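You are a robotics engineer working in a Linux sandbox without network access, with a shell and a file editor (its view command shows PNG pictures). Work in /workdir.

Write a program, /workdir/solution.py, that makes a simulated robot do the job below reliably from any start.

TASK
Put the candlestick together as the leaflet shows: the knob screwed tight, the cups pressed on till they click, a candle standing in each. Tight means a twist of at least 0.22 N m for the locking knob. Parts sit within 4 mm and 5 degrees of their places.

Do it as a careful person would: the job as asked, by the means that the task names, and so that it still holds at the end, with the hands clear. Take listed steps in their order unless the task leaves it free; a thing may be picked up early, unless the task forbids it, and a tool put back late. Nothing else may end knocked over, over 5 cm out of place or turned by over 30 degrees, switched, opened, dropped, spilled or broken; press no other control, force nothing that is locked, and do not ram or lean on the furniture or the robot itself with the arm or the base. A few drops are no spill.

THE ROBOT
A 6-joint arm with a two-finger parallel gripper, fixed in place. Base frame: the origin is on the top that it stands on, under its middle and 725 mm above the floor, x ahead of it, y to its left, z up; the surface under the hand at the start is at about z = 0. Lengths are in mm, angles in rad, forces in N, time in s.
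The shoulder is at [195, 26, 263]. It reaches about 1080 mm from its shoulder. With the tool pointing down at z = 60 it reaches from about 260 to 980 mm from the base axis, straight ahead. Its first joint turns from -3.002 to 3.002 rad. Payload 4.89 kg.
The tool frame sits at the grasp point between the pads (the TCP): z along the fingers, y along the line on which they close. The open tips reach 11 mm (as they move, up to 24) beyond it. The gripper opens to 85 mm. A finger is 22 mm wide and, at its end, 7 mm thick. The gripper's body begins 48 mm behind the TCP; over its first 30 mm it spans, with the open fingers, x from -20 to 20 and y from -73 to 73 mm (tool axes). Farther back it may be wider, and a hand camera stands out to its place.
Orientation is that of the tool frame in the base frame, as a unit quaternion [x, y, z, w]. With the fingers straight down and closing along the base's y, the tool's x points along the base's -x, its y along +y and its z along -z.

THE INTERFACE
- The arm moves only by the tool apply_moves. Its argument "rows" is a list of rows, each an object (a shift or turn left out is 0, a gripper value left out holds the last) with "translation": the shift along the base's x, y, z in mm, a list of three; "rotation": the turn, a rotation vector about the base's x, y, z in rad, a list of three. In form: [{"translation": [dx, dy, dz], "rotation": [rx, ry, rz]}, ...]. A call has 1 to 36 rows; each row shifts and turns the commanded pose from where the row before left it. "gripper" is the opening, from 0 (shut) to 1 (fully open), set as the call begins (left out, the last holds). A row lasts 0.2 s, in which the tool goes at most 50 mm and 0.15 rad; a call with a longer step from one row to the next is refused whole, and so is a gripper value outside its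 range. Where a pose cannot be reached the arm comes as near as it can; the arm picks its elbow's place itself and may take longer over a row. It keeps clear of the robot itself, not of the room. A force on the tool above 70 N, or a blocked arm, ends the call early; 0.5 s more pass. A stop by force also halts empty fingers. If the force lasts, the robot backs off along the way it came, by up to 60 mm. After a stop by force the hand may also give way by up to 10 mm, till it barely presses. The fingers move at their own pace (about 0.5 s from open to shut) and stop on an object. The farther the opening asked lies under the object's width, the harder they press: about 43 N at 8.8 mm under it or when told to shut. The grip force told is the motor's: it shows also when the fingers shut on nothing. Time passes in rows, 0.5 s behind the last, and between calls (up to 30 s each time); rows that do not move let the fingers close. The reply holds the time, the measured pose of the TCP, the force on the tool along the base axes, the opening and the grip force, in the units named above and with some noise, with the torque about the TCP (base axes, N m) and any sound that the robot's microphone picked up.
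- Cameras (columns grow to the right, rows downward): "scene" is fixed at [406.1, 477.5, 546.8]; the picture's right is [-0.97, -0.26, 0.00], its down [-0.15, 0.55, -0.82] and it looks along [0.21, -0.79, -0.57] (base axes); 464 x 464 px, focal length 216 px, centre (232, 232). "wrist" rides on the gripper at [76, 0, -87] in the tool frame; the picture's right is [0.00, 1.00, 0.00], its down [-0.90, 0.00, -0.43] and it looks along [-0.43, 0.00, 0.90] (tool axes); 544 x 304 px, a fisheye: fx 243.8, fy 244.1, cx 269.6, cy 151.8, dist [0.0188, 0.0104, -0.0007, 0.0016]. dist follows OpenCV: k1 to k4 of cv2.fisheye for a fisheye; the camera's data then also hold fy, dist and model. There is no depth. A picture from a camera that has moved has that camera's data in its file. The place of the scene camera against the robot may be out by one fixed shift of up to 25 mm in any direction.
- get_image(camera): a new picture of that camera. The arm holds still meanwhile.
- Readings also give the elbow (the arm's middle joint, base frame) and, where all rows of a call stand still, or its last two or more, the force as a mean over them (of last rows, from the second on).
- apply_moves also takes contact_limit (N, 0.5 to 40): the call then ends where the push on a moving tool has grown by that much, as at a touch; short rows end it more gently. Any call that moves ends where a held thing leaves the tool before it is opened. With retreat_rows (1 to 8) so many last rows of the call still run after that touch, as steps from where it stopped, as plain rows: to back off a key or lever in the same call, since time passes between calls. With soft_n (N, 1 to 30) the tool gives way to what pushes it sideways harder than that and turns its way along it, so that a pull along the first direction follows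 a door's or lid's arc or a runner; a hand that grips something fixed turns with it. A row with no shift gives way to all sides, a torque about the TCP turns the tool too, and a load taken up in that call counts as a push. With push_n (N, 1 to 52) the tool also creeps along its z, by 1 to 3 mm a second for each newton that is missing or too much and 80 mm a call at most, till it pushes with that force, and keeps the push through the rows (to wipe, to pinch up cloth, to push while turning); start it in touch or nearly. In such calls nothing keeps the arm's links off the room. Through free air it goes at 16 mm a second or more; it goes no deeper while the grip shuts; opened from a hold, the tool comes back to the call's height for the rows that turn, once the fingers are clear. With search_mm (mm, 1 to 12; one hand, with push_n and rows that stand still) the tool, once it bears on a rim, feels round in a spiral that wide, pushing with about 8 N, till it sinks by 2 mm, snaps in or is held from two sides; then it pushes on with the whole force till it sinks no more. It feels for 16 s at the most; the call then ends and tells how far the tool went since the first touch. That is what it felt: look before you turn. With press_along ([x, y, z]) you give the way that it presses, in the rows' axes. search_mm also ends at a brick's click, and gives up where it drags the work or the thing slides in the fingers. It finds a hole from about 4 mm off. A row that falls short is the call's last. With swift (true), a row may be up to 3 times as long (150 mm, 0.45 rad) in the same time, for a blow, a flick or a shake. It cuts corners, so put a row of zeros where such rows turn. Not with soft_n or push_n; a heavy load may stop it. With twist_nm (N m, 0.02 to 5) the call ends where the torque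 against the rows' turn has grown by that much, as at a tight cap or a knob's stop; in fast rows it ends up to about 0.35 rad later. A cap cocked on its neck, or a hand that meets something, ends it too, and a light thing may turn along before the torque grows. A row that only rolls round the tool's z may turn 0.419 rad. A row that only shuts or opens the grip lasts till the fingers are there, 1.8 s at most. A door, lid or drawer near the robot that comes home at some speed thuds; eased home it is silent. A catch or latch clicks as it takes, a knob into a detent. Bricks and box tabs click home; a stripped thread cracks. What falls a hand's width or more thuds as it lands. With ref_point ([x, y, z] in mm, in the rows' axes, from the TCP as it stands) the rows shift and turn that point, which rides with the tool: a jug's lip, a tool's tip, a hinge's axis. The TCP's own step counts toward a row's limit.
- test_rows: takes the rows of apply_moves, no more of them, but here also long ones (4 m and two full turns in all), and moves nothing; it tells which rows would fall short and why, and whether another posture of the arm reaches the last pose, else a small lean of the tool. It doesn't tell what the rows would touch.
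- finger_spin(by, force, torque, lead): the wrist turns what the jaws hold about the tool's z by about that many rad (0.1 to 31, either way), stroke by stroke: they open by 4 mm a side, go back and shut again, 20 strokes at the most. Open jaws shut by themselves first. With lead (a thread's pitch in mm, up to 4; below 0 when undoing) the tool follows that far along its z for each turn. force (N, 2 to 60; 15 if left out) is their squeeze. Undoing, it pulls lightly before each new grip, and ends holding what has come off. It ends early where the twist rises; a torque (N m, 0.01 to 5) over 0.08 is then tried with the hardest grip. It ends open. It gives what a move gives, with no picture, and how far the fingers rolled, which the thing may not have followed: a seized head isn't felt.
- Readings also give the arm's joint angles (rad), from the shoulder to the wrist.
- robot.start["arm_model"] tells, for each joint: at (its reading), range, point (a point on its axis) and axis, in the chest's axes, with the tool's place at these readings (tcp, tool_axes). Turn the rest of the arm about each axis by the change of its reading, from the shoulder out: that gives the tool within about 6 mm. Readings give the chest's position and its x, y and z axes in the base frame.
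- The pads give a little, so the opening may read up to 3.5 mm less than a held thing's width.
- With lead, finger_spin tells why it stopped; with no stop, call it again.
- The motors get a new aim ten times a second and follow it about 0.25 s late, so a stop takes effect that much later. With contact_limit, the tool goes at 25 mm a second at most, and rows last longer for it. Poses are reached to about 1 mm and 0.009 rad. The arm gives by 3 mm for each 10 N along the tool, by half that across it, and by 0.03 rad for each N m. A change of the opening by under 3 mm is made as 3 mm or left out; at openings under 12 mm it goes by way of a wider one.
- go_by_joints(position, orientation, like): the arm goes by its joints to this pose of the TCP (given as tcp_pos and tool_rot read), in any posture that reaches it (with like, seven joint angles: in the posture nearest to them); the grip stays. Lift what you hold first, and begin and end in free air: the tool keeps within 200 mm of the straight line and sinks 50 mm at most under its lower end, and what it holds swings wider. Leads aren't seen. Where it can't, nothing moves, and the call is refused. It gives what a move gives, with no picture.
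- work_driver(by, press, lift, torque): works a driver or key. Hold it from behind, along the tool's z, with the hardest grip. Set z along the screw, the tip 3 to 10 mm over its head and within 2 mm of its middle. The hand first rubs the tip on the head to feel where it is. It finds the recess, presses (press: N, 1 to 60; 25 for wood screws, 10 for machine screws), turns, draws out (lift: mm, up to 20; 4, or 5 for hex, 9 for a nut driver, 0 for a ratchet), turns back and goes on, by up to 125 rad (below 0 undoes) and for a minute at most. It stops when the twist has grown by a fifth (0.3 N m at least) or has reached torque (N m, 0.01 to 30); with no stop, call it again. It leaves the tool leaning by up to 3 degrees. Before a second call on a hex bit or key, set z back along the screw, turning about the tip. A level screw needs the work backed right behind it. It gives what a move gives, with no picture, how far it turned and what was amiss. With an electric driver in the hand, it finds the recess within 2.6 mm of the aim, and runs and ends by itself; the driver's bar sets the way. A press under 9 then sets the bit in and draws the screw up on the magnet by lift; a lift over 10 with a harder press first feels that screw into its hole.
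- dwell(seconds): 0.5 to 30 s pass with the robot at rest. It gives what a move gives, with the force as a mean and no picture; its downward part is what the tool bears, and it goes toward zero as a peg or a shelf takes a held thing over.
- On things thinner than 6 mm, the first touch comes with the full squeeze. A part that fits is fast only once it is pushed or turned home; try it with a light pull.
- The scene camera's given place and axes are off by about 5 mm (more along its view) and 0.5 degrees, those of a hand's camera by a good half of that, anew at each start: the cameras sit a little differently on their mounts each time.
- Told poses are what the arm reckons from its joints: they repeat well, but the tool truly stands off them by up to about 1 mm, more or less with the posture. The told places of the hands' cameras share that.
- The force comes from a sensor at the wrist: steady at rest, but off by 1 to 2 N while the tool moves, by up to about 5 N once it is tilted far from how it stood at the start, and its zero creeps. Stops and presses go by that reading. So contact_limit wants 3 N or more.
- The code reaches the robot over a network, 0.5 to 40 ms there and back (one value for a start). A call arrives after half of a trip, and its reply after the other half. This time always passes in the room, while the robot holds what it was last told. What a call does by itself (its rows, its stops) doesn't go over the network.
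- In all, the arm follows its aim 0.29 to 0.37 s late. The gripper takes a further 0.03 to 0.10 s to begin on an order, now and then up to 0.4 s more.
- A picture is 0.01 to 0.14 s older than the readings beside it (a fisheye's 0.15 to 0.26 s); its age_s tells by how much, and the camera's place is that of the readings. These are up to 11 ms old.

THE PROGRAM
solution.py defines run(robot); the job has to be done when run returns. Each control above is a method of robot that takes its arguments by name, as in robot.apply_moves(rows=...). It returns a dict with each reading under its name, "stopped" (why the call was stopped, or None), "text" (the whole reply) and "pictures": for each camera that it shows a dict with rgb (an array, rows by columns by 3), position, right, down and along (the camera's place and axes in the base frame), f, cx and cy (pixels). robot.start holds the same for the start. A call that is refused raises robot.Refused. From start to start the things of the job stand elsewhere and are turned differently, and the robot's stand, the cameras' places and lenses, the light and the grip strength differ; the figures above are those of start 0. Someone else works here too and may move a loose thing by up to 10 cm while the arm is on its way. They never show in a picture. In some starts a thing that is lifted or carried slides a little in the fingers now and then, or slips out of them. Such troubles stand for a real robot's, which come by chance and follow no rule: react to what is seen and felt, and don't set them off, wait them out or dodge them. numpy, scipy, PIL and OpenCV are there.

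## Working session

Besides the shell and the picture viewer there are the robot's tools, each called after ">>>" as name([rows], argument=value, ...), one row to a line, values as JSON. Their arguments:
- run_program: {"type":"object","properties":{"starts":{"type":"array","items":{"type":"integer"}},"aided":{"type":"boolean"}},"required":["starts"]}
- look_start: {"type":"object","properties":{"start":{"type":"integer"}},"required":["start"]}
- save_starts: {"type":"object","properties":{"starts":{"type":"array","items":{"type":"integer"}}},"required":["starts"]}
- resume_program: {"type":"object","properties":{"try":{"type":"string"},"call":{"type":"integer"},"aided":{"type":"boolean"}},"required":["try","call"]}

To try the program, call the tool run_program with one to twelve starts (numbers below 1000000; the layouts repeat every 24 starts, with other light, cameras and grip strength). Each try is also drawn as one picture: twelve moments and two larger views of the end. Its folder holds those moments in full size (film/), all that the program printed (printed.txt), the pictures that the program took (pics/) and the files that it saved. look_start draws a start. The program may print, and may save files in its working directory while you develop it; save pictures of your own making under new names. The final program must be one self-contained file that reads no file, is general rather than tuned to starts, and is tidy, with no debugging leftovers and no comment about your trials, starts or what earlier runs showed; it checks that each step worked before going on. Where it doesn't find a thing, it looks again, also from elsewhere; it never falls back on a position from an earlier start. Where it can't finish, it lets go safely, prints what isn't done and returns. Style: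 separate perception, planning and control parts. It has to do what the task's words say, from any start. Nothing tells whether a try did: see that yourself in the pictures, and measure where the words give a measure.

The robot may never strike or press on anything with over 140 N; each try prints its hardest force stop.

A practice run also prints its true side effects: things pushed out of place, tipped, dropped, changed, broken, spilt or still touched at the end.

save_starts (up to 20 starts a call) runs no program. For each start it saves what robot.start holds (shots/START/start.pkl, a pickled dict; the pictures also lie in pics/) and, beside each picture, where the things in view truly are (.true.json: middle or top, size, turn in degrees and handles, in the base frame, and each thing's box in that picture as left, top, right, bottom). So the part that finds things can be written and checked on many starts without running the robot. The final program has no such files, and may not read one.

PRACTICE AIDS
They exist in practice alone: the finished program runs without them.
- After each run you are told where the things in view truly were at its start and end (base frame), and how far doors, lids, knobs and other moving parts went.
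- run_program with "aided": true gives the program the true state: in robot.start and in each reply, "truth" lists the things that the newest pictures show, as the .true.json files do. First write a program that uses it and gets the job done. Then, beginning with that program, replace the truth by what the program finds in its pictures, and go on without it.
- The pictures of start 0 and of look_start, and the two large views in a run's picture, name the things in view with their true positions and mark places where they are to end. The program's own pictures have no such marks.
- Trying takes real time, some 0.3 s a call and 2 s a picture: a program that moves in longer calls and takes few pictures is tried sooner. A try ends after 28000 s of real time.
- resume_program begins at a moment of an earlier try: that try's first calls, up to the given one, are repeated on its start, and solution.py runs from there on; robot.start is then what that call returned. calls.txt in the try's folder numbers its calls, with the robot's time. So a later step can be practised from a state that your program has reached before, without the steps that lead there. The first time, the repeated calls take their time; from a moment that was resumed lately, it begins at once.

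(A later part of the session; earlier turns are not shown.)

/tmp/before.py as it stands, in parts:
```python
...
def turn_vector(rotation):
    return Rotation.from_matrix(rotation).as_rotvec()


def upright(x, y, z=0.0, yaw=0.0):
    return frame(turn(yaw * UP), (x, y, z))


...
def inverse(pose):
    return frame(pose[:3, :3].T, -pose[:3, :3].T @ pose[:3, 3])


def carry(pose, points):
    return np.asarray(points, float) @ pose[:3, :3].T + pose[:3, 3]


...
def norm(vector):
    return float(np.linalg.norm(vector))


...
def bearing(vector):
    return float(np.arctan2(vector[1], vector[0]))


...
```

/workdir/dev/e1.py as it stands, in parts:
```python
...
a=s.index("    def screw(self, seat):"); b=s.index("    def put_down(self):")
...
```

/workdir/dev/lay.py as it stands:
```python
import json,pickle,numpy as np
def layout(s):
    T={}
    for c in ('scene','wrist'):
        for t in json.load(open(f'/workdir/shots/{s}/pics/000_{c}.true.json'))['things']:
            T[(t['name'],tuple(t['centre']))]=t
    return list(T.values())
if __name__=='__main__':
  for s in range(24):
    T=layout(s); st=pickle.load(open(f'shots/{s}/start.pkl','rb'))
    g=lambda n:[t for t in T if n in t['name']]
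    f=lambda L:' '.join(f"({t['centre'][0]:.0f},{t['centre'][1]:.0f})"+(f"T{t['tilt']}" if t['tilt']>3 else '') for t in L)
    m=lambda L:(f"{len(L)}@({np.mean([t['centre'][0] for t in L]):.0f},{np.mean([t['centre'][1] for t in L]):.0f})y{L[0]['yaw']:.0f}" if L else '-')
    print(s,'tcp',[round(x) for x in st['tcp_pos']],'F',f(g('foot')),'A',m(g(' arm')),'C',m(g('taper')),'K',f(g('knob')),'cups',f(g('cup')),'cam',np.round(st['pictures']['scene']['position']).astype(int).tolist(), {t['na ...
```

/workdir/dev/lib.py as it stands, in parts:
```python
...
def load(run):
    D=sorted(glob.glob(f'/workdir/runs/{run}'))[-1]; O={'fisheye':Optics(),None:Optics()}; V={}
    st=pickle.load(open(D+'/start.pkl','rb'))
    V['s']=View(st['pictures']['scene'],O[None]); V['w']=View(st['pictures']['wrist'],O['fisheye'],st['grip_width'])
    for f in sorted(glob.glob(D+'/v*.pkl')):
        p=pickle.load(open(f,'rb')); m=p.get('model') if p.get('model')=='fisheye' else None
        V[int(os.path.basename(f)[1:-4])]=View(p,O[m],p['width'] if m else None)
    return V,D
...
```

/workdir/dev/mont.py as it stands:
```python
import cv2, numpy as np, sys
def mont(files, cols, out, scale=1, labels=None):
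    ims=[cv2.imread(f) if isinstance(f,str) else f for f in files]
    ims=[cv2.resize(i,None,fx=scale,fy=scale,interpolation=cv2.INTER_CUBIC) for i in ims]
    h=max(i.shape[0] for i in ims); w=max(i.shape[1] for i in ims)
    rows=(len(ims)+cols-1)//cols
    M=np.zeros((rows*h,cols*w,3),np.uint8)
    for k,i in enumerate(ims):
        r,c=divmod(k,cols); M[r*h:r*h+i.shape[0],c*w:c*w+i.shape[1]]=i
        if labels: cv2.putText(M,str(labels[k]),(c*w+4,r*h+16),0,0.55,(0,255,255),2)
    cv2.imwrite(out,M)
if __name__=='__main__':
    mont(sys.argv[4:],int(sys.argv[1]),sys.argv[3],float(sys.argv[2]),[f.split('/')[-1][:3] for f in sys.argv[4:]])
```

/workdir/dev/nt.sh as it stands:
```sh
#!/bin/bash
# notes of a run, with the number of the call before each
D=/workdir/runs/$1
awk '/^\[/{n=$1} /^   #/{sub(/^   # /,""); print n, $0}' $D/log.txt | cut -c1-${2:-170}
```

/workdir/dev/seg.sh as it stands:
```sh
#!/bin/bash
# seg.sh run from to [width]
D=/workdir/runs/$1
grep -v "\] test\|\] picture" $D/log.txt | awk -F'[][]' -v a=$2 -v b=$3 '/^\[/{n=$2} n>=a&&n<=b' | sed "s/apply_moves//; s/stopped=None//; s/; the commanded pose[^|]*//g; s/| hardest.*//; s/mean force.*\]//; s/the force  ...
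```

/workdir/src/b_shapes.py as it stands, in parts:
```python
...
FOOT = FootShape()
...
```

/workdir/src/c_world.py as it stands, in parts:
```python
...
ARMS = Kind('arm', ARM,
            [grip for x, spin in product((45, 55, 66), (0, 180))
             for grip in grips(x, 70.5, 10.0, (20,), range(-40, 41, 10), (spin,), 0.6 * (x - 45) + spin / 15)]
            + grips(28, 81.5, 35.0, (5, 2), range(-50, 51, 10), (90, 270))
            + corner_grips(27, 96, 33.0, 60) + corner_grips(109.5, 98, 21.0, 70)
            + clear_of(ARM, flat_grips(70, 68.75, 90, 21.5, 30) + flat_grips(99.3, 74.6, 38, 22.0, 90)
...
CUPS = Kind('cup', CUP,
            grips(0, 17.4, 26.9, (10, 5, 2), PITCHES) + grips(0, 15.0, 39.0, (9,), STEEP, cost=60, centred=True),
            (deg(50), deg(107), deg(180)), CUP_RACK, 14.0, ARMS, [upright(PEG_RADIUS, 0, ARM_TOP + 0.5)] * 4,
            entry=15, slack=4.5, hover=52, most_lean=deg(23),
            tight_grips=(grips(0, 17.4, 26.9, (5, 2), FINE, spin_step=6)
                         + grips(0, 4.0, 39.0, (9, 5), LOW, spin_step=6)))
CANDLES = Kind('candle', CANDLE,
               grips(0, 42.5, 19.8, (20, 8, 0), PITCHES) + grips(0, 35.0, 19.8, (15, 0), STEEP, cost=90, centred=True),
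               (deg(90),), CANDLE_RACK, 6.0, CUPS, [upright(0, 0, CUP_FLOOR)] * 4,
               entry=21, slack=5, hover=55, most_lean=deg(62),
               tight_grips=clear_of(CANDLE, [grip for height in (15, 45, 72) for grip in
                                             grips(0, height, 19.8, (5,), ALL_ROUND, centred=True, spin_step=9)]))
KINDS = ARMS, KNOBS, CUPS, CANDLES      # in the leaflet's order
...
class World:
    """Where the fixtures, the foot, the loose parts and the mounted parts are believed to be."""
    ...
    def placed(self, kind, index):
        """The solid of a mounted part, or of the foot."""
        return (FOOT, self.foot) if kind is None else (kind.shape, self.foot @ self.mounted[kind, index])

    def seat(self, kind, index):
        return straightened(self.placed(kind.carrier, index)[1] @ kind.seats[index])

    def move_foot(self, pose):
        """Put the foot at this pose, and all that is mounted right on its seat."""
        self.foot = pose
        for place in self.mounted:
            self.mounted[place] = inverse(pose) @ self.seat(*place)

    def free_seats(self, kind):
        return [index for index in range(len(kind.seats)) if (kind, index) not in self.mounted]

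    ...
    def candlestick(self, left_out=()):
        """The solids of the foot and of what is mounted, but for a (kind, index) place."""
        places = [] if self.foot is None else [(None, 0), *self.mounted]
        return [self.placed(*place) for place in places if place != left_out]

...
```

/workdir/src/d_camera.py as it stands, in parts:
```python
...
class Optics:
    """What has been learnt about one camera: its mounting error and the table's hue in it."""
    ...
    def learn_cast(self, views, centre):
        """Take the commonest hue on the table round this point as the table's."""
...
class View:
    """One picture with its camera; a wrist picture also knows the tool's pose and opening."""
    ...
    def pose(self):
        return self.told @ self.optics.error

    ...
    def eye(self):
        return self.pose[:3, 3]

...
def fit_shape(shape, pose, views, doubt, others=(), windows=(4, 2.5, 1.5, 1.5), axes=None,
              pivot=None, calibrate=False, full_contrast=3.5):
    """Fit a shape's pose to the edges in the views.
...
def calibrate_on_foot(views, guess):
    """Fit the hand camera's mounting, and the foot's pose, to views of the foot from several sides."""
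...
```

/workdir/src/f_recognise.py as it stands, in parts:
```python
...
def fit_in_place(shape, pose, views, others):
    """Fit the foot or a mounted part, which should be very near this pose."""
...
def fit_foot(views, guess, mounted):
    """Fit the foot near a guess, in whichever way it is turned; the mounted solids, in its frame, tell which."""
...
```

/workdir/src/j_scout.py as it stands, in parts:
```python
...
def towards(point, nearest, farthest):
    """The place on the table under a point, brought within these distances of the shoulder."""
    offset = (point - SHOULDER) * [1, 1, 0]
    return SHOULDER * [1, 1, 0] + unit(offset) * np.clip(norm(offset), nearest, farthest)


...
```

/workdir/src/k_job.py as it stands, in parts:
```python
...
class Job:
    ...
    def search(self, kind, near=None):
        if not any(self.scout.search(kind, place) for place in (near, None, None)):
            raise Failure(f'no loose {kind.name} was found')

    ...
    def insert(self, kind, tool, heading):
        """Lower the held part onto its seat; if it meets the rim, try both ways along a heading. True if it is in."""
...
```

```bash
cd /workdir/dev; cat > t62.py <<'EOF'
# offsets of the parts from their ideal places on the foot, from a try's last three pictures
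from lib import *
def views_of(D):
    O=Optics(); V=[]
    for f in sorted(glob.glob(D+'/pics/*wrist.png'))[1:]:
        p=json.load(open(f[:-3]+'json')); p['rgb']=cv2.imread(f)[...,::-1].copy(); V.append(View(p,O,14))
    return V,O
def aim(V,z):
    P=[]
    for v in V:
        c=v.told; P.append(c[:3,3]+c[:3,2]*(z-c[2,3])/c[2,2])
    return np.mean(P,0)
def one(D):
    V,O=views_of(D); O.learn_cast(V[:2],towards(V[0].tool[:3,3],0,300))
    for k in range(2,9):
        g=aim(V[k:k+3],90); f=calibrate_on_foot(V[k:k+3],upright(g[0],g[1]))
        if f.quality>0.7: break
        O.error=np.eye(4)
    else: return D,None
    L=V[-3:]; g=aim(L,130); w=World(); w.foot=upright(g[0],g[1],0,bearing(f.pose[:3,0]))
    for k in KINDS:
        for i in w.free_seats(k): w.mounted[k,i]=inverse(w.foot)@w.seat(k,i)
    ff=fit_foot(L,w.foot,[(k.shape,p) for (k,_),p in w.mounted.items()]); w.move_foot(ff.pose)
    ff=fit_shape(FOOT,ff.pose,L,[1,1,0.1,0,0,0.03],w.candlestick((None,0)),(2.5,1.5,1.5)); w.move_foot(ff.pose)
    out={}
    for k in (ARMS,CUPS,CANDLES):
        for i in range(4):
            s=w.placed(k,i)[1]; ft=fit_in_place(k.shape,s,L,w.candlestick((k,i)))
            d=carry(inverse(s)@ft.pose,k.shape.middle)-k.shape.middle
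            out[k.name,i]=np.r_[d,np.degrees(turn_vector((inverse(s)@ft.pose)[:3,:3])),ft.quality]
    return D,(ff,out)
if __name__=='__main__':
    from multiprocessing import Pool
    with Pool(2) as p: R=p.map(one,sorted(sum([glob.glob(f'/workdir/runs/{a}*') for a in sys.argv[1:]],[])),1)
    A={n:[] for n in ('arm','cup','candle')}
    for D,r in R:
        if r is None: print(D[-13:],'-'); continue
        ff,o=r
        print(D[-4:],'foot',ff.pose[:2,3].round(1),'%.1f q%.2f'%(np.degrees(bearing(ff.pose[:3,0])),ff.quality),'yaw',' '.join('%4.1f'%o['arm',i][5] for i in range(4)),'| cup',' '.join('%4.1f,%4.1f'%tuple(o['cup',i][:2]) for i in range(4)),'| candle',' '.join('%.1f'%norm(o['candle',i][:3]) for i in range(4)))
        for (n,i),v in o.items(): A[n].append(v)
    for n,v in A.items():
        v=np.array(v); d=np.linalg.norm(v[:,:3],axis=1); print(n,'mean',v.mean(0),'sd',v.std(0),'dist',np.percentile(d,[50,90,97,100]))
EOF
export OMP_NUM_THREADS=1 OPENBLAS_NUM_THREADS=1; time python3 t62.py 041 042
```

```text
1000 foot [ 311.6 -256.1] -0.5 q0.86 yaw  0.8 -0.8  0.7  0.3 | cup -0.2, 0.8 -0.6,-1.2 -0.3, 1.5  0.0, 0.2 | candle 0.5 0.7 1.7 0.9
1001 foot [ 221.1 -399.8] 93.0 q0.79 yaw  1.2  0.7  0.6 -0.3 | cup  0.1, 1.6  0.6, 1.6  0.5, 0.3 -0.5,-0.3 | candle 2.6 2.0 1.1 1.8
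1002 foot [ 521.4 -258.6] 74.7 q0.92 yaw -0.7  0.3 -0.3 -1.7 | cup -0.2,-1.0 -0.6, 0.6 -0.1, 1.1 -0.1,-2.8 | candle 1.7 0.9 1.4 2.5
1003 foot [ 531.2 -257.6] 81.9 q0.81 yaw -0.0  0.5 -0.5 -1.6 | cup -0.6, 0.5 -0.1, 1.4  0.6,-0.1  0.1,-2.4 | candle 0.8 1.2 1.3 1.8
1004 foot [606.4 -95.2] 18.0 q0.88 yaw -0.5 -1.6  1.4  0.8 | cup -0.4,-0.3 -0.5,-2.4 -0.2, 3.0  0.5, 1.4 | candle 1.0 2.7 3.2 0.9
1005 foot [ 344.4 -345.4] 3.9 q0.86 yaw  0.6  0.5 -0.0 -1.5 | cup -0.0,-0.2 -0.4, 0.4 -0.5, 0.5 -0.0,-2.0 | candle 1.4 1.7 1.1 1.3
1006 foot [ 616.8 -120.6] 70.5 q0.96 yaw -1.1  0.1  0.3 -0.3 | cup  0.3,-1.6 -0.2, 0.6 -0.5, 1.7  0.7,-1.1 | candle 2.2 0.8 1.6 1.3
1007 foot [ 265.5 -399.5] -1.5 q0.91 yaw -0.7 -0.5 -0.5  0.5 | cup -0.3,-1.0  0.2,-1.3  0.1,-0.3 -0.1,-0.1 | candle 0.7 1.1 0.5 0.8
1008 foot [ 383.1 -145.7] 81.7 q0.85 yaw -0.2 -0.2  0.7 -0.5 | cup -0.8,-0.5 -0.7, 0.3 -0.6, 0.6 -0.1, 0.2 | candle 0.3 0.6 1.7 0.7
1009 foot [ 268.1 -585.6] 35.6 q0.92 yaw -0.3 -0.9 -0.9  0.4 | cup -0.4, 0.0 -0.3,-1.2  0.2,-1.0  0.3, 0.5 | candle 0.4 1.0 1.0 0.5
1010 foot [ 530.3 -298.6] 16.2 q0.88 yaw  0.8 -0.2  0.2 -0.0 | cup -0.1,-0.1 -0.4,-0.3 -0.0, 1.0  0.0,-0.8 | candle 1.1 0.6 0.1 0.7
1011 foot [ 360.1 -387.2] 54.5 q0.93 yaw  0.6  1.3 -0.4  0.8 | cup -0.0, 0.2 -0.8, 2.2  0.0,-0.2 -0.0, 0.7 | candle 0.2 0.9 0.8 0.6
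1012 foot [ 290.2 -301.6] 15.0 q0.88 yaw -0.5  0.4  1.3  0.9 | cup  0.2,-0.6 -0.0, 1.3  0.3, 0.9  0.0, 0.4 | candle 0.6 1.9 1.5 0.7
1013 foot [ 291.4 -448.6] 3.5 q0.86 yaw  1.1 -0.9 -0.5  0.6 | cup  1.3, 0.5 -0.2,-0.2 -0.3, 0.9  0.0, 1.8 | candle 1.2 0.8 0.8 2.1
1014 foot [597.9 138.1] 33.9 q0.93 yaw -0.9 -0.1  0.3 -0.6 | cup -0.0,-1.3 -0.5, 0.3 -0.1, 0.3 -0.2,-0.5 | candle 1.3 1.2 0.7 0.5
1015 foot [ 327.9 -364.3] 54.7 q0.92 yaw  0.3 -0.3  0.6 -0.1 | cup -0.0,-0.4 -0.5,-0.1 -0.1, 1.7  0.1,-0.7 | candle 1.0 1.1 0.2 0.7
1016 foot [ 606.7 -288. ] -0.6 q0.91 yaw -1.0 -0.6  0.0 -0.3 | cup -0.1,-1.1 -0.8,-1.5 -0.5, 0.1  0.1,-0.8 | candle 0.4 2.2 1.6 0.6
1017 foot [525.2 -44.3] 2.7 q0.86 yaw -1.1 -0.5 -0.2 -0.6 | cup  0.4,-2.1 -0.6,-0.5 -0.4, 1.0  0.5,-0.3 | candle 2.2 1.9 1.7 0.7
1018 foot [ 310. -170.] 15.1 q0.93 yaw  0.2 -0.7  1.5  1.3 | cup  0.1, 0.0 -0.8,-1.6 -0.8, 1.1 -0.3, 1.6 | candle 1.4 2.3 2.0 2.6
1019 foot [ 550.1 -271.7] 1.1 q0.92 yaw -1.1  0.1  1.0  0.2 | cup -0.1,-2.3 -0.5,-0.7 -0.1, 1.6 -0.3, 0.3 | candle 1.5 0.7 1.4 1.5
1020 foot [ 198.  -581.1] 66.8 q0.94 yaw -1.5  0.2  1.2  1.5 | cup -0.3,-2.5 -0.2, 0.0  0.1, 1.5  0.1, 0.5 | candle 2.6 1.5 1.4 0.6
1021 foot [533.8  -3.7] 33.9 q0.90 yaw -0.8  0.4  0.7  0.0 | cup  0.1,-2.2  0.0, 0.4 -0.1, 1.2  0.3,-0.7 | candle 2.3 1.5 1.2 1.2
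1022 foot [ 151.4 -424.1] 9.7 q0.92 yaw -2.3 -0.6 -1.1 -0.7 | cup -0.8,-2.7 -0.3,-0.7  0.1,-0.9 -0.1,-1.2 | candle 3.0 1.2 0.8 1.5
1023 foot [ 553.2 -348.5] 81.1 q0.87 yaw -0.7  0.5 -0.3 -0.2 | cup -0.4,-0.9 -0.5, 0.2 -0.6,-0.8  0.1,-1.4 | candle 1.6 0.5 0.7 1.9
arm mean [-0.2  -0.21 -0.67  0.01 -0.2  -0.06  0.8 ] sd [0.48 0.72 0.49 0.55 0.61 0.79 0.05] dist [1.07 1.91 2.12 2.53]
cup mean [-0.14 -0.11 -0.33 -0.06  0.01 -0.    0.68] sd [0.37 1.19 0.46 0.68 0.71 0.02 0.05] dist [1.08 2.26 2.73 3.27]
candle mean [-0.23 -0.12 -0.23 -0.05 -0.01  0.    0.82] sd [ 0.66  1.17  0.32 25.92  0.57  0.47  0.05] dist [1.16 2.2  2.65 3.17]
real	1m8.079s
user	2m9.779s
sys	0m0.919s
```

```bash
cd /workdir/dev; export OMP_NUM_THREADS=1 OPENBLAS_NUM_THREADS=1; python3 - <<'EOF'
import glob,re,numpy as np
for D in sorted(glob.glob('/workdir/runs/039*')+glob.glob('/workdir/runs/037*')):
    N=[l[5:].strip() for l in open(D+'/log.txt') if l.startswith('   # ')]
    out={}; kind=None; ins={}
    for n in N:
        if n.startswith('held'): kind=n.split()[1]
        if n.startswith('carrier'):
            i=int(n.split()[1]); a,b=[np.array(x.split(),float) for x in re.findall(r'\[(.*?)\]',n)]
            if kind=='cup': out.setdefault(i,(b[2],a[1]+110*np.radians(b[2])))
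            if kind=='candle': ins.setdefault(i,a[1])
    print(D[-3:],'before cups: yaw',' '.join('%4.1f'%out[i][0] for i in sorted(out)),' peg aside',' '.join('%4.1f'%out[i][1] for i in sorted(out)),' cup vs peg',' '.join('%4.1f'%ins[i] for i in sorted(ins)))
EOF
python3 t62.py 037 039
```

```text
340 before cups: yaw  1.5  0.2  0.6  0.2  peg aside -2.1  0.4  2.2 -0.5  cup vs peg  0.0  1.7 -0.6 -1.8
400 before cups: yaw   peg aside   cup vs peg 
401 before cups: yaw  0.2  0.0  0.6  0.5  peg aside  0.1 -0.4  1.5  1.3  cup vs peg -0.5 -1.1 -0.0  0.4
402 before cups: yaw  0.2 -0.0  0.1  0.1  peg aside -0.2 -1.8 -0.7 -1.5  cup vs peg -0.2  1.5  0.7  0.0
403 before cups: yaw -0.2  0.4  0.0 -0.2  peg aside -1.2  0.1 -0.8 -1.0  cup vs peg -0.7 -0.4 -0.0  0.1
404 before cups: yaw  0.2  0.4 -0.2 -0.3  peg aside  1.2  1.5 -0.6 -0.6  cup vs peg -0.1  0.0  0.3  0.7
405 before cups: yaw -0.1  0.1 -0.3 -0.0  peg aside -0.3 -1.1 -1.1 -0.5  cup vs peg -0.9 -0.9  2.2  0.7
406 before cups: yaw -0.0  0.6  0.3  0.2  peg aside  0.2  0.3  0.2 -0.2  cup vs peg  0.1  0.3  1.0  0.4
400 before cups: yaw  0.1 -0.2 -0.2  0.3  peg aside -0.1 -1.2 -0.5 -0.1  cup vs peg -0.1 -0.3  1.9 -0.3
407 before cups: yaw -0.3  0.2 -0.4 -0.2  peg aside -0.2 -0.0 -0.3 -0.6  cup vs peg -0.5  0.5 -2.0 -0.5
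408 before cups: yaw -0.5 -0.4 -0.5 -0.6  peg aside -2.2 -2.2 -2.1 -2.1  cup vs peg -3.2  0.3  0.3 -1.5
409 before cups: yaw -0.3  0.1  0.0 -0.2  peg aside -1.5  0.5  0.0 -0.3  cup vs peg -0.5 -0.2  0.7  0.4
410 before cups: yaw -0.1  0.4  0.5  0.5  peg aside -1.1 -0.4  1.4  0.2  cup vs peg -0.7 -1.7  0.7 -0.0
411 before cups: yaw  0.3 -0.3 -0.1  0.1  peg aside -1.5 -0.8 -2.2 -0.8  cup vs peg -0.7  1.4  0.1 -0.6
412 before cups: yaw  0.2 -0.1  0.5  0.4  peg aside -1.3 -0.4  1.1 -0.7  cup vs peg -0.8 -0.1 -0.4  0.7
413 before cups: yaw -0.3  0.1  0.2 -0.1  peg aside  0.2 -0.5  0.8 -1.0  cup vs peg -0.6  0.1  0.3  0.6
t340 foot [ 290.6 -300.3] 15.3 q0.86 yaw  0.8  1.2 -0.1 -0.5 | cup -0.1, 0.8 -0.0, 1.9  0.1,-0.6  0.2,-2.6 | candle 0.8 1.4 0.6 1.7
t400 foot [ 209.5 -221.2] -32.6 q0.05 yaw  3.2 -0.8  1.5 -4.1 | cup -0.4, 0.6  0.2, 0.7  0.0, 0.0 -0.3,-1.1 | candle 0.7 2.4 0.0 2.8
t401 foot [ 220.8 -399.7] 3.2 q0.88 yaw -0.1 -0.8  0.6  0.7 | cup -0.3,-0.5 -0.1,-1.3  0.0, 0.4 -0.2, 0.5 | candle 0.5 1.6 1.0 0.7
t402 foot [ 601.9 -243.6] 73.8 q0.93 yaw -0.2  0.0  0.6  0.5 | cup -0.2,-1.8 -0.9, 0.0 -0.6, 1.4  0.6,-0.1 | candle 2.0 1.0 2.6 0.8
t403 foot [ 530.9 -257. ] -8.5 q0.90 yaw -0.3 -0.7  0.4 -0.0 | cup -0.1,-0.4  0.1,-0.7  0.1, 0.6 -0.4, 0.3 | candle 0.3 1.2 1.2 0.6
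t404 foot [605.2 -96.5] 18.2 q0.88 yaw -1.0 -0.2  0.3 -0.9 | cup  0.1,-0.8 -0.9,-0.5 -0.3, 0.1  0.6,-1.0 | candle 1.2 0.9 1.2 1.4
t405 foot [ 347.5 -345. ] 4.2 q0.89 yaw -0.1 -0.1  1.7  1.1 | cup -0.3,-0.2 -0.2,-0.8  0.1, 2.4  0.0, 1.3 | candle 1.5 1.6 3.3 1.9
t406 foot [ 616.  -120.6] 70.8 q0.93 yaw -0.8  0.0  0.5  0.9 | cup  0.4,-1.6 -0.6, 0.2 -0.3, 1.1  0.2, 0.3 | candle 2.6 1.2 1.1 1.4
t400 foot [ 311.6 -254.6] -0.3 q0.91 yaw  0.9 -0.4  1.4  0.6 | cup  0.3, 0.4 -0.1,-0.9  0.2, 2.2 -0.1, 0.5 | candle 1.1 0.6 2.9 0.8
t407 foot [ 264.3 -399.8] -1.8 q0.86 yaw -0.4  0.4 -0.9  0.0 | cup -0.4,-0.3  0.0, 0.1  0.6,-1.0 -0.1,-1.1 | candle 1.1 0.7 1.4 1.7
t408 foot [ 335.7 -116.3] -6.5 q0.95 yaw -0.2 -1.2  0.3 -0.0 | cup -0.2, 0.2 -0.7,-2.8 -0.5,-0.0  0.1, 1.0 | candle 1.4 3.2 1.7 0.7
t409 foot [ 267.5 -587. ] 35.4 q0.89 yaw -0.4  0.7  0.4 -0.1 | cup -0.2,-0.7 -0.4, 0.7  0.3, 1.3  0.7,-0.1 | candle 1.1 0.3 1.9 1.2
t410 foot [ 530.  -299.3] 16.3 q0.91 yaw -0.4 -1.7  0.7  0.8 | cup -0.6,-1.7 -0.3,-2.9 -0.6, 1.4 -0.2, 1.3 | candle 2.2 2.5 1.9 0.9
t411 foot [ 360.6 -387.5] 54.8 q0.93 yaw  0.0  0.9 -0.2  0.3 | cup  0.0,-0.9 -0.3, 1.8 -0.2,-0.4  0.2, 0.3 | candle 1.2 0.7 1.0 0.2
t412 foot [ 290.4 -300. ] 15.2 q0.94 yaw -0.5 -0.8  0.2  1.3 | cup -0.3,-0.8 -0.6,-1.1  0.2, 0.7 -0.1, 0.6 | candle 1.3 1.8 0.9 1.0
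t413 foot [ 291.6 -449.9] 3.7 q0.93 yaw -0.2 -0.6 -0.1 -0.3 | cup  0.5,-0.9 -0.2,-0.2 -0.3, 0.6 -0.2,-0.3 | candle 1.9 1.7 0.8 0.8
arm mean [-0.26 -0.25 -0.45  0.03 -0.08  0.06  0.76] sd [1.06 0.71 0.46 0.43 0.62 0.95 0.19] dist [1.04 1.62 2.62 7.47]
cup mean [-0.11 -0.07 -0.27 -0.19  0.22  0.    0.65] sd [0.35 1.11 0.51 0.69 0.76 0.03 0.17] dist [0.99 1.97 2.69 3.01]
candle mean [-0.23 -0.22 -0.25  0.07 -0.04  0.    0.77] sd [0.71 1.23 0.4  0.64 0.57 0.01 0.21] dist [1.22 2.5  2.94 3.3 ]
```

```bash
cd /workdir; python3 - <<'EOF'
import glob,re,numpy as np
np.set_printoptions(precision=2,suppress=True,linewidth=200)
S={'cup':[],'candle':[],'arm':[]}
for D in sorted(glob.glob('runs/039*')+glob.glob('runs/037*')+glob.glob('runs/036*')):
    L=open(D+'/log.txt').read().split('\n'); P=lambda l:np.array(eval(re.search(r' p=(\[.*?\])',l).group(1))); F=lambda l:np.array(eval(re.search(r' F=(\[.*?\])',l).group(1)))
    for k,l in enumerate(L):
        m=re.match(r'   # insert (cup|candle|arm) (\S+) \[(.*?)\]',l)
        if not m: continue
        p=P(L[k-1]); tool=p[:2]-np.array(m.group(3).split(),float); r=tool-[60,0]; r/=np.linalg.norm(r); B=np.array([r,[-r[1],r[0]]])
        seq=[L[k-2],L[k-1]]
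        for x in L[k+1:]:
            if 'gripper' in x or '# insert' in x: break
            if ' p=[' in x: seq.append(x)
        if ' p=[' not in seq[0]: continue
        S[m.group(1)].append(np.r_[B@(P(seq[0])[:2]-tool),B@(p[:2]-tool),B@(P(seq[-1])[:2]-tool),B@F(seq[-1])[:2]])
for n,v in S.items():
    v=np.array(v); print(n,len(v),'(radial, aside): above | touched | before release | force\n mean',v.mean(0),'\n sd  ',v.std(0),'\n max ',np.abs(v).max(0))
EOF
dev/seg.sh 039_start410 185 200 190
```

```text
cup 99 (radial, aside): above | touched | before release | force
 mean [-0.03 -0.05  0.25 -0.08  0.37 -0.07  0.32 -0.37] 
 sd   [0.4  0.67 0.42 0.63 0.54 0.87 1.08 1.06] 
 max  [1.05 2.56 1.22 2.37 1.57 2.6  2.98 3.07]
candle 107 (radial, aside): above | touched | before release | force
 mean [ 0.04 -0.07  0.22 -0.12  5.27 -5.79 -0.36 -0.23] 
 sd   [ 0.53  0.55  0.58  0.53 39.59 36.45  1.7   0.59] 
 max  [  2.4    2.1    2.28   2.06 362.82 303.66   6.14   2.72]
arm 98 (radial, aside): above | touched | before release | force
 mean [-0.01  0.02  0.22 -0.08  0.21 -0.09 -0.03 -0.13] 
 sd   [0.45 0.45 0.41 0.41 0.42 0.41 0.62 0.67] 
 max  [1.38 2.   1.62 1.85 1.53 1.85 1.76 2.13]
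[185] t=365.7  3 {gripper: 0.17} p=[578.5, -131.0, 40.9] q=[-0.503, 0.557] F=[0.0, 0.3, 0.6] M=[-0.05, -0.04, 0.02] w=26.7 g=35.1  
[186] t=367.1  4 {} p=[578.3, -131.5, 88.3] q=[-0.503, 0.45] F=[0.0, 0.2, -0.9] M=[-0.05, 0.01, -0.01] w=26.7 g=34.9  
[188] t=369.8  10 {} p=[499.5, -192.7, 195.5] q=[-0.696, 0.134] F=[0.1, 0.3, -0.9] M=[-0.04, 0.03, 0.01] w=26.7 g=34.7  
   # held cup 0.77 [-0.7 0.1 -0.4] [0.0 -0.1 0.0]
   # carrier 1 0.81 [-0.1 -1.2 -1.0] [-0.1 -0.4 0.4]
[190] t=374.1  4 {} p=[499.8, -194.5, 162.8] q=[-0.698, 0.194] F=[0.0, 0.1, 0.0] M=[-0.04, -0.01, 0.02] w=26.7 g=35.1  
[191] t=375.7  8 {contact_limit: 5} p=[500.4, -193.9, 151.8] q=[-0.695, 0.218] F=[-0.4, 1.3, 0.9] M=[-0.03, -0.04, 0.02] w=26.7 g=35.1 stopped=stopped in row 5: TOUCH
   # insert cup 9.13 [0.3 0.6] [-0.5 1.0 1.8]
[192] t=377.2  9 {contact_limit: np.float64(13.2)} p=[500.4, -194.6, 151.0] q=[-0.695, 0.222] F=[-0.2, 0.6, -0.9] M=[-0.1, -0.04, -0.01] w=26.7 g=34.6 stopped=stopped in row 5: TOUCH
   # pushed 8.33 [0.3 -0.1] [-0.3 0.3 0.0]
[193] t=378.7  4 {contact_limit: 4} p=[500.3, -194.9, 162.9] q=[-0.696, 0.197] F=[-0.5, 0.1, -0.7] M=[-0.04, -0.07, 0.0] w=26.7 g=34.9  
[194] t=379.7  2 {} p=[498.3, -196.5, 162.5] q=[-0.702, 0.195] F=[-0.3, 0.4, -0.6] M=[-0.06, -0.04, 0.0] w=26.7 g=34.9  
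[195] t=381.1  7 {contact_limit: 5} p=[499.0, -196.0, 153.1] q=[-0.702, 0.215] F=[-0.6, 0.1, 2.0] M=[0.0, -0.06, 0.02] w=26.7 g=34.8 stopped=stopped in row 4: TOUCH
   # insert cup 10.43 [-1.1 -1.5] [-0.7 -0.2 2.9]
[196] t=382.7  10 {contact_limit: np.float64(12.1)} p=[499.1, -196.1, 152.7] q=[-0.702, 0.215] F=[-0.4, -0.5, 1.9] M=[-0.1, -0.06, 0.01] w=26.7 g=34.7 stopped=stopped in row 5: TOUCH
   # pushed 10.03 [-1.0 -1.6] [-0.5 -0.8 2.8]
[197] t=384.1  4 {contact_limit: 4} p=[498.2, -195.8, 162.7] q=[-0.703, 0.194] F=[-0.3, 0.1, -0.7] M=[-0.02, -0.04, 0.0] w=26.7 g=35.3  
[198] t=385.1  2 {} p=[501.8, -192.7, 162.4] q=[-0.693, 0.199] F=[-0.2, 0.4, -0.6] M=[-0.07, -0.03, 0.02] w=26.7 g=34.9  
[199] t=387.1  7 {contact_limit: 5} p=[502.1, -193.0, 143.9] q=[-0.693, 0.237] F=[-0.3, 0.2, 1.9] M=[-0.07, -0.05, 0.02] w=26.7 g=35.2 stopped=stopped in row 7: TOUCH
   # insert cup 1.23 [2.0 1.5] [-0.4 -0.1 2.8]
[200] t=389.5  9 {contact_limit: 25} p=[502.6, -192.5, 139.5] q=[-0.689, 0.248] F=[-2.3, 5.1, 24.1] M=[0.03, -0.12, 0.05] w=26.7 g=34.4  heard: snap
```

```bash
cd /workdir/dev; export OMP_NUM_THREADS=1 OPENBLAS_NUM_THREADS=1; cat > t63.py <<'EOF'
from t62 import *
import re
from multiprocessing import Pool
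with Pool(2) as p: R=p.map(one,sorted(sum([glob.glob(f'/workdir/runs/{a}*') for a in sys.argv[1:]],[])),1)
rows=[]
for D,r in R:
    if r is None or r[0].quality<0.7: continue
    ff,o=r; L=open(D+'/log.txt').read().split('\n'); P=lambda l:np.array(eval(re.search(r' p=(\[.*?\])',l).group(1)))
    got={}
    for k,l in enumerate(L):
        if l.startswith('   # carrier'): a,b=[np.array(x.split(),float) for x in re.findall(r'\[(.*?)\]',l)]; peg=a[1]+110*np.radians(b[2])
        m=re.match(r'   # insert cup (\S+) \[(.*?)\]',l)
        if not m: continue
        p=P(L[k-1]); tool=p[:2]-np.array(m.group(2).split(),float); last=p
        for x in L[k+1:]:
            if 'gripper' in x or '# insert' in x: break
            if ' p=[' in x: last=P(x)
        i=int(np.argmin([norm((ff.pose@upright(0,0,0,j*np.pi/2)@upright(110,0))[:2,3]-tool) for j in range(4)]))
        t=(ff.pose@upright(0,0,0,i*np.pi/2))[:2,1]
        got[i]=((last[:2]-tool)@t,peg,o['cup',i][1],o['candle',i][1],got.get(i,[0]*5)[4]+1)
    rows+=list(got.values())
A=np.array(rows); print(len(A),'sd hand, peg, cup, candle',A.std(0)); 
X=np.c_[A[:,:2],np.ones(len(A))]; c=np.linalg.lstsq(X,A[:,2],rcond=None)[0]; print('cup = ',c,'resid',(A[:,2]-X@c).std())
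print(A[np.argsort(-np.abs(A[:,2]))[:14]]); print(A[A[:,4]>1])
EOF
python3 t63.py 035 036 037 039
```

```text
multiprocessing.pool.RemoteTraceback: 
"""
Traceback (most recent call last):
  File "/workdir/dev/t62.py", line 14, in one
    V,O=views_of(D); O.learn_cast(V[:2],towards(V[0].tool[:3,3],0,300))
                                                ~^^^
IndexError: list index out of range
"""

The above exception was the direct cause of the following exception:

Traceback (most recent call last):
  File "/workdir/dev/t63.py", line 4, in <module>
    with Pool(2) as p: R=p.map(one,sorted(sum([glob.glob(f'/workdir/runs/{a}*') for a in sys.argv[1:]],[])),1)
                         ~~~~~^^^^^^^^^^^^^^^^^^^^^^^^^^^^^^^^^^^^^^^^^^^^^^^^^^^^^^^^^^^^^^^^^^^^^^^^^^^^^^^^
IndexError: list index out of range
```

```bash
cd /workdir/dev; export OMP_NUM_THREADS=1 OPENBLAS_NUM_THREADS=1; sed -i 's/^    V,O=views_of(D); O.learn_cast/    V,O=views_of(D)\n    if len(V)<20: return D,None\n    O.learn_cast/' t62.py; python3 t63.py 033 034 035 036 037 039
```

```text
91 sd hand, peg, cup, candle [0.72 0.99 1.35 1.53 0.38]
cup =  [ 0.84  0.09 -0.12] resid 1.2049900510837472
[[-0.99 -1.14  4.7   6.1   1.  ]
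 [-0.78 -0.76 -4.43 -5.28  1.  ]
 [-0.12 -0.61 -4.42 -4.85  2.  ]
 [-2.39 -0.43 -2.9  -2.39  3.  ]
 [-0.88 -2.16 -2.84 -2.77  1.  ]
 [-0.5  -0.52 -2.56 -1.48  1.  ]
 [ 2.02 -1.08  2.41  3.27  1.  ]
 [ 1.37 -1.08  2.31  0.74  1.  ]
 [-0.42 -0.58 -2.23 -2.26  1.  ]
 [ 1.   -0.48  2.19  2.9   1.  ]
 [-0.85 -0.71 -2.04 -2.34  1.  ]
 [ 0.1   0.96  1.95  1.24  2.  ]
 [-0.17 -0.22 -1.81 -1.89  1.  ]
 [ 1.15 -0.78  1.8   0.63  1.  ]]
[[-0.12 -0.61 -4.42 -4.85  2.  ]
 [ 1.65 -0.68 -0.58 -0.91  3.  ]
 [ 2.09 -0.32  0.58  0.89  3.  ]
 [ 0.1   0.96  1.95  1.24  2.  ]
 [-2.39 -0.43 -2.9  -2.39  3.  ]]
```

```bash
cd /workdir/dev; export OMP_NUM_THREADS=1 OPENBLAS_NUM_THREADS=1; python3 t62.py 033 034 035 036 | grep -v " -$"; ls -d ../runs/03[3-6]* | tr '\n' ' '
```

```text
t340 foot [ 292.7 -342.6] 51.6 q0.88 yaw -2.5 -3.4  0.2  3.7 | cup -0.3,-4.4 -0.6,-4.4 -0.4,-0.7  0.2, 4.7 | candle 5.3 4.9 0.5 6.2
t346 foot [ 310.6 -170.3] 15.8 q0.88 yaw -1.5 -1.5  0.1  0.3 | cup  0.1,-2.0 -0.1,-2.2 -0.5,-0.1  0.1, 0.3 | candle 2.5 2.3 1.0 0.5
t363 foot [ 360. -388.] 54.7 q0.94 yaw  0.2  1.2 -0.0  0.1 | cup -0.1, 0.7 -0.6, 2.3 -0.1, 0.2  0.1,-0.6 | candle 1.0 0.9 1.2 1.2
t365 foot [ 291.8 -448.4] 4.2 q0.92 yaw  0.5 -0.3  0.7  0.4 | cup  0.1, 0.1 -0.2,-0.3 -0.3, 1.5  0.2, 0.9 | candle 0.6 0.6 2.1 1.5
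t367 foot [ 328.9 -365.7] 54.7 q0.86 yaw -0.4 -0.4 -0.0  1.1 | cup  0.2, 0.0 -0.1,-0.5 -0.5, 1.2  0.8, 0.6 | candle 1.0 0.6 1.2 0.9
t374 foot [ 151.8 -424.8] 9.2 q0.90 yaw -0.7 -0.4  0.6 -1.1 | cup -0.9,-0.7 -0.1,-0.1 -0.3, 0.8 -0.5,-1.6 | candle 0.9 0.5 1.0 1.2
t377 foot [ 221.  -398.2] 93.5 q0.89 yaw -0.1  0.4  0.1  0.4 | cup  0.0,-0.0  0.7, 0.9 -0.2,-0.4 -0.3, 0.0 | candle 0.8 1.1 0.7 1.1
t381 foot [ 346.3 -345.2] 4.1 q0.91 yaw -0.1  0.5  1.1  0.2 | cup -0.2,-1.1 -0.2, 0.1 -0.0, 1.5  0.2,-0.7 | candle 2.1 0.6 2.4 1.1
arm mean [-0.17 -0.18 -0.55  0.05 -0.07 -0.02  0.79] sd [0.35 0.88 0.31 0.49 0.54 1.17 0.06] dist [0.81 1.68 2.53 2.58]
cup mean [-0.12 -0.12 -0.25 -0.14  0.35 -0.    0.68] sd [0.34 1.68 0.42 0.76 0.87 0.03 0.05] dist [1.   2.37 4.48 4.73]
candle mean [-0.01 -0.14 -0.25  0.17 -0.29 -0.    0.82] sd [0.5  1.97 0.33 0.81 0.66 0.01 0.05] dist [1.04 2.48 5.39 6.19]
../runs/033_start340 ../runs/034_start346 ../runs/035_start346 ../runs/036_start340 ../runs/036_start346 ../runs/036_start363 ../runs/036_start365 ../runs/036_start367 ../runs/036_start374 ../runs/036_start377 ../runs/036_start381 
```

```bash
cd /workdir; dev/nt.sh 036_start340 150 | grep -v "twist\|spot\|at grip\|no way" | sed -n '/knob 0\.\|knob -0\./,$p' | grep -n "carrier\|foot\|SETBACK\|DROP\|insert\|pushed\|^.*knob" | head -70
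```

```text
1:[90] held knob 0.73 [0.2 0.1 -0.4] [0.1 0.2 -0.0]
2:[90] carrier 0 0.90 [-0.8 -0.4 0.0] [0.0 0.0 -0.3]
3:[92] insert knob 8.06 [0.1 0.1] [0.1 0.0 1.7]
4:[144] knob 0.36 True
14:[186] carrier 0 0.64 [0.4 -2.1 -0.7] [-0.6 -0.4 0.7]
15:[188] insert cup 0.84 [0.6 -0.1] [0.3 -0.4 2.1]
19:[209] carrier 3 0.84 [-0.2 -2.1 -1.3] [-0.6 -0.4 0.5]
20:[211] insert cup 0.01 [-0.7 -1.0] [0.5 -0.8 2.5]
25:[232] carrier 2 0.75 [-0.7 -0.8 -0.7] [0.1 -0.2 0.9]
26:[234] insert cup 8.82 [-0.6 -0.2] [-0.6 0.5 -0.3]
27:[235] pushed 1.42 [-0.3 -0.8] [-0.3 -0.3 1.4]
32:[256] carrier 1 0.83 [-0.3 -0.8 -0.4] [0.0 -0.0 0.1]
33:[258] insert cup 2.00 [0.2 -0.3] [-0.1 -1.0 2.1]
36:[271] carrier 0 0.76 [-0.4 -0.2 -0.2] [-0.1 0.8 -0.0]
37:[273] insert candle -0.62 [0.6 -0.1] [0.3 0.5 1.8]
41:[285] carrier 3 0.72 [0.0 1.3 -0.2] [-0.5 -0.5 0.0]
43:[288] carrier 3 0.73 [0.7 -0.7 0.1] [-0.7 -0.7 -0.0]
44:[290] insert candle 7.35 [0.7 -1.0] [0.3 -0.6 2.3]
45:[291] pushed 7.15 [0.4 -1.4] [0.2 -1.0 3.1]
46:[294] insert candle 7.55 [0.7 1.6] [0.1 -0.8 2.2]
47:[295] pushed 7.25 [1.0 1.2] [0.3 -0.9 3.1]
48:[298] insert candle -6.75 [-0.3 -2.3] [1.1 -2.8 2.2]
50:[302] carrier 3 0.00 [2.7 -2.2 0.0] [0.0 0.2 0.0]
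51:[311] SETBACK there is no free way for the arm
53:[314] carrier 3 0.50 [-0.4 6.0 0.2] [-0.0 0.0 -0.0]
54:[329] foot [290.0 -340.0 0.0] 0.81 [292.6 -342.3 -0.1] [-0.9 -0.3 -3.0]
56:[332] carrier 3 0.83 [-0.6 5.5 -0.0] [0.0 -0.0 0.0]
58:[335] carrier 2 0.84 [-0.5 -0.9 0.0] [-0.0 0.0 -0.0]
60:[338] carrier 2 0.00 [0.0 0.0 0.0] [0.0 0.0 0.0]
62:[341] carrier 2 0.78 [0.1 0.2 -0.1] [0.7 -1.0 0.0]
64:[344] carrier 1 0.76 [-0.9 -4.8 -0.1] [0.2 0.8 0.0]
70:[369] carrier 1 0.51 [-0.7 0.6 -0.0] [-0.4 0.4 -0.0]
71:[390] foot [290.0 -345.0 0.0] 0.87 [292.7 -342.7 -0.1] [-0.9 -0.3 -3.0]
73:[393] carrier 1 0.00 [1.0 4.0 0.0] [-0.0 -0.0 -0.0]
74:[395] insert candle -7.69 [-0.4 -0.6] [-0.4 0.1 0.2]
76:[399] carrier 1 0.00 [1.4 4.1 0.0] [-0.2 0.1 -0.0]
77:[401] insert candle -7.71 [-0.2 -0.2] [0.1 -0.5 0.3]
79:[405] carrier 1 0.00 [0.5 3.6 -0.0] [-0.1 0.0 -0.0]
80:[407] insert candle -7.45 [0.5 -0.7] [0.2 -0.1 0.9]
85:[424] carrier 2 0.00 [-0.5 0.9 0.0] [-0.1 0.0 -0.0]
86:[439] foot [290.0 -345.0 0.0] 0.82 [292.6 -342.4 -0.1] [-0.9 -0.3 -3.0]
88:[442] carrier 3 0.71 [-1.1 5.6 -0.2] [0.3 0.8 0.0]
90:[445] carrier 3 0.74 [0.4 0.0 -0.2] [-0.1 -0.6 -0.0]
91:[447] insert candle 0.35 [-0.0 0.1] [0.5 -0.1 1.9]
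95:[459] carrier 2 0.70 [-1.0 0.1 0.1] [0.6 1.0 0.0]
96:[461] insert candle 0.44 [-0.6 -0.5] [-1.2 -0.6 0.9]
100:[473] carrier 1 0.74 [-1.4 -4.2 -0.0] [-0.1 0.6 -0.0]
101:[488] foot [290.0 -345.0 0.0] 0.84 [292.7 -342.3 -0.2] [-0.9 -0.3 -3.0]
103:[491] carrier 1 0.67 [-1.0 -3.4 -0.1] [-0.3 0.3 0.0]
104:[493] insert candle -0.12 [0.0 -0.0] [-0.7 0.5 1.2]
```

```bash
cd /workdir/dev; cat > t64.py <<'EOF'
import sys,glob,json,numpy as np
from mont import mont
for s in sys.argv[1:]:
    D=f'/workdir/runs/{s}'; F=sorted(glob.glob(D+'/pics/*wrist.json'))
    print(s,' '.join(f"{f.split('/')[-1][:3]}:{int(json.load(open(f))['position'][2])}" for f in F))
EOF
python3 t64.py 042_start1014 042_start1018 042_start1021
```

```text
042_start1014 000:452 004:496 008:496 012:258 015:208 019:243 023:415 026:415 029:415 033:204 041:246 047:249 051:203 059:245 065:249 069:204 077:246 083:250 087:203 094:246 099:251 103:191 111:227 114:208 118:245 121:192 128:267 196:196 203:280 213:281 217:238 220:285 223:173 230:87 238:196 244:280 255:196 261:281 270:215 276:303 285:228 291:324 297:338 300:228 306:323 311:339 315:227 321:326 326:339 329:228 336:324 341:338 344:455 347:360 350:427
042_start1018 000:350 004:497 008:496 012:258 015:269 019:242 023:415 026:415 029:415 033:205 041:246 047:250 051:204 059:247 065:250 069:192 077:234 083:236 087:190 094:234 100:236 104:192 111:268 183:260 187:206 190:284 193:196 200:280 209:284 212:206 215:261 219:206 225:108 233:196 240:224 244:207 247:284 250:197 257:280 265:215 272:303 280:215 284:284 287:205 290:260 293:209 300:87 307:182 313:267 322:227 328:323 333:338 337:227 343:323 348:339 351:228 358:323 363:337 366:247 372:353 378:358 381:428 384:360 387:456
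042_start1021 000:440 004:497 008:495 012:258 015:209 019:243 023:415 026:414 029:415 033:218 041:259 044:265 048:260 051:257 057:262 061:217 069:261 075:264 079:216 086:260 092:262 096:205 103:246 110:247 113:192 120:269 187:215 194:304 205:196 211:280 220:195 226:281 238:195 249:416 252:415 255:416 258:415 262:224 265:205 268:284 271:202 278:269 288:227 294:325 299:338 302:228 309:325 314:338 317:228 324:324 329:340 332:228 339:325 344:339 347:427 350:361 353:455
```

```bash
cd /workdir; python3 - <<'EOF'
import sys; sys.path.insert(0,'dev')
from mont import mont
L=[(1014,k) for k in (103,111,114)]+[(1018,k) for k in (193,200,209)]+[(1018,k) for k in (280,284,287)]+[(1021,k) for k in (238,249,262)]
mont([f'runs/042_start{s}/pics/{k:03d}_wrist.png' for s,k in L],3,'view/a.png',0.85,[f'{s}/{k}' for s,k in L])
EOF
```

```text
(no output)
```

View /workdir/view/a.png

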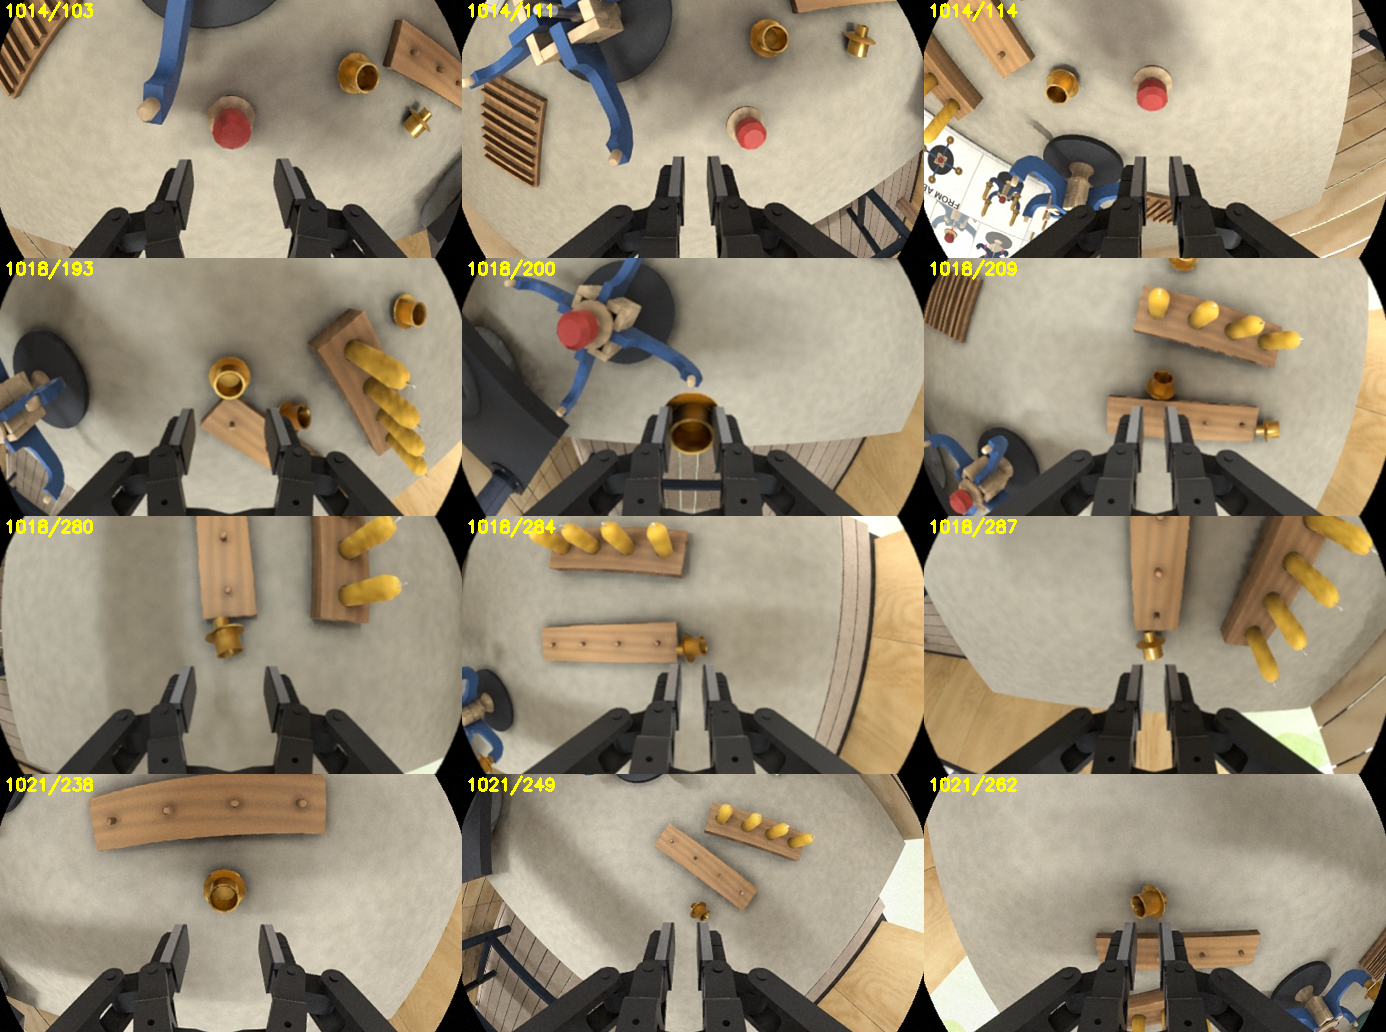

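```bash
cd /workdir && cmp solution.py bak/solution_042.py && echo same && wc -l solution.py && grep -n "open(\|truth\|#DEV\|imwrite\|\.save(" solution.py | head; ls
```

```text
same
2424 solution.py
bak
dev
pics
runs
shots
solution.py
src
start0
view
```

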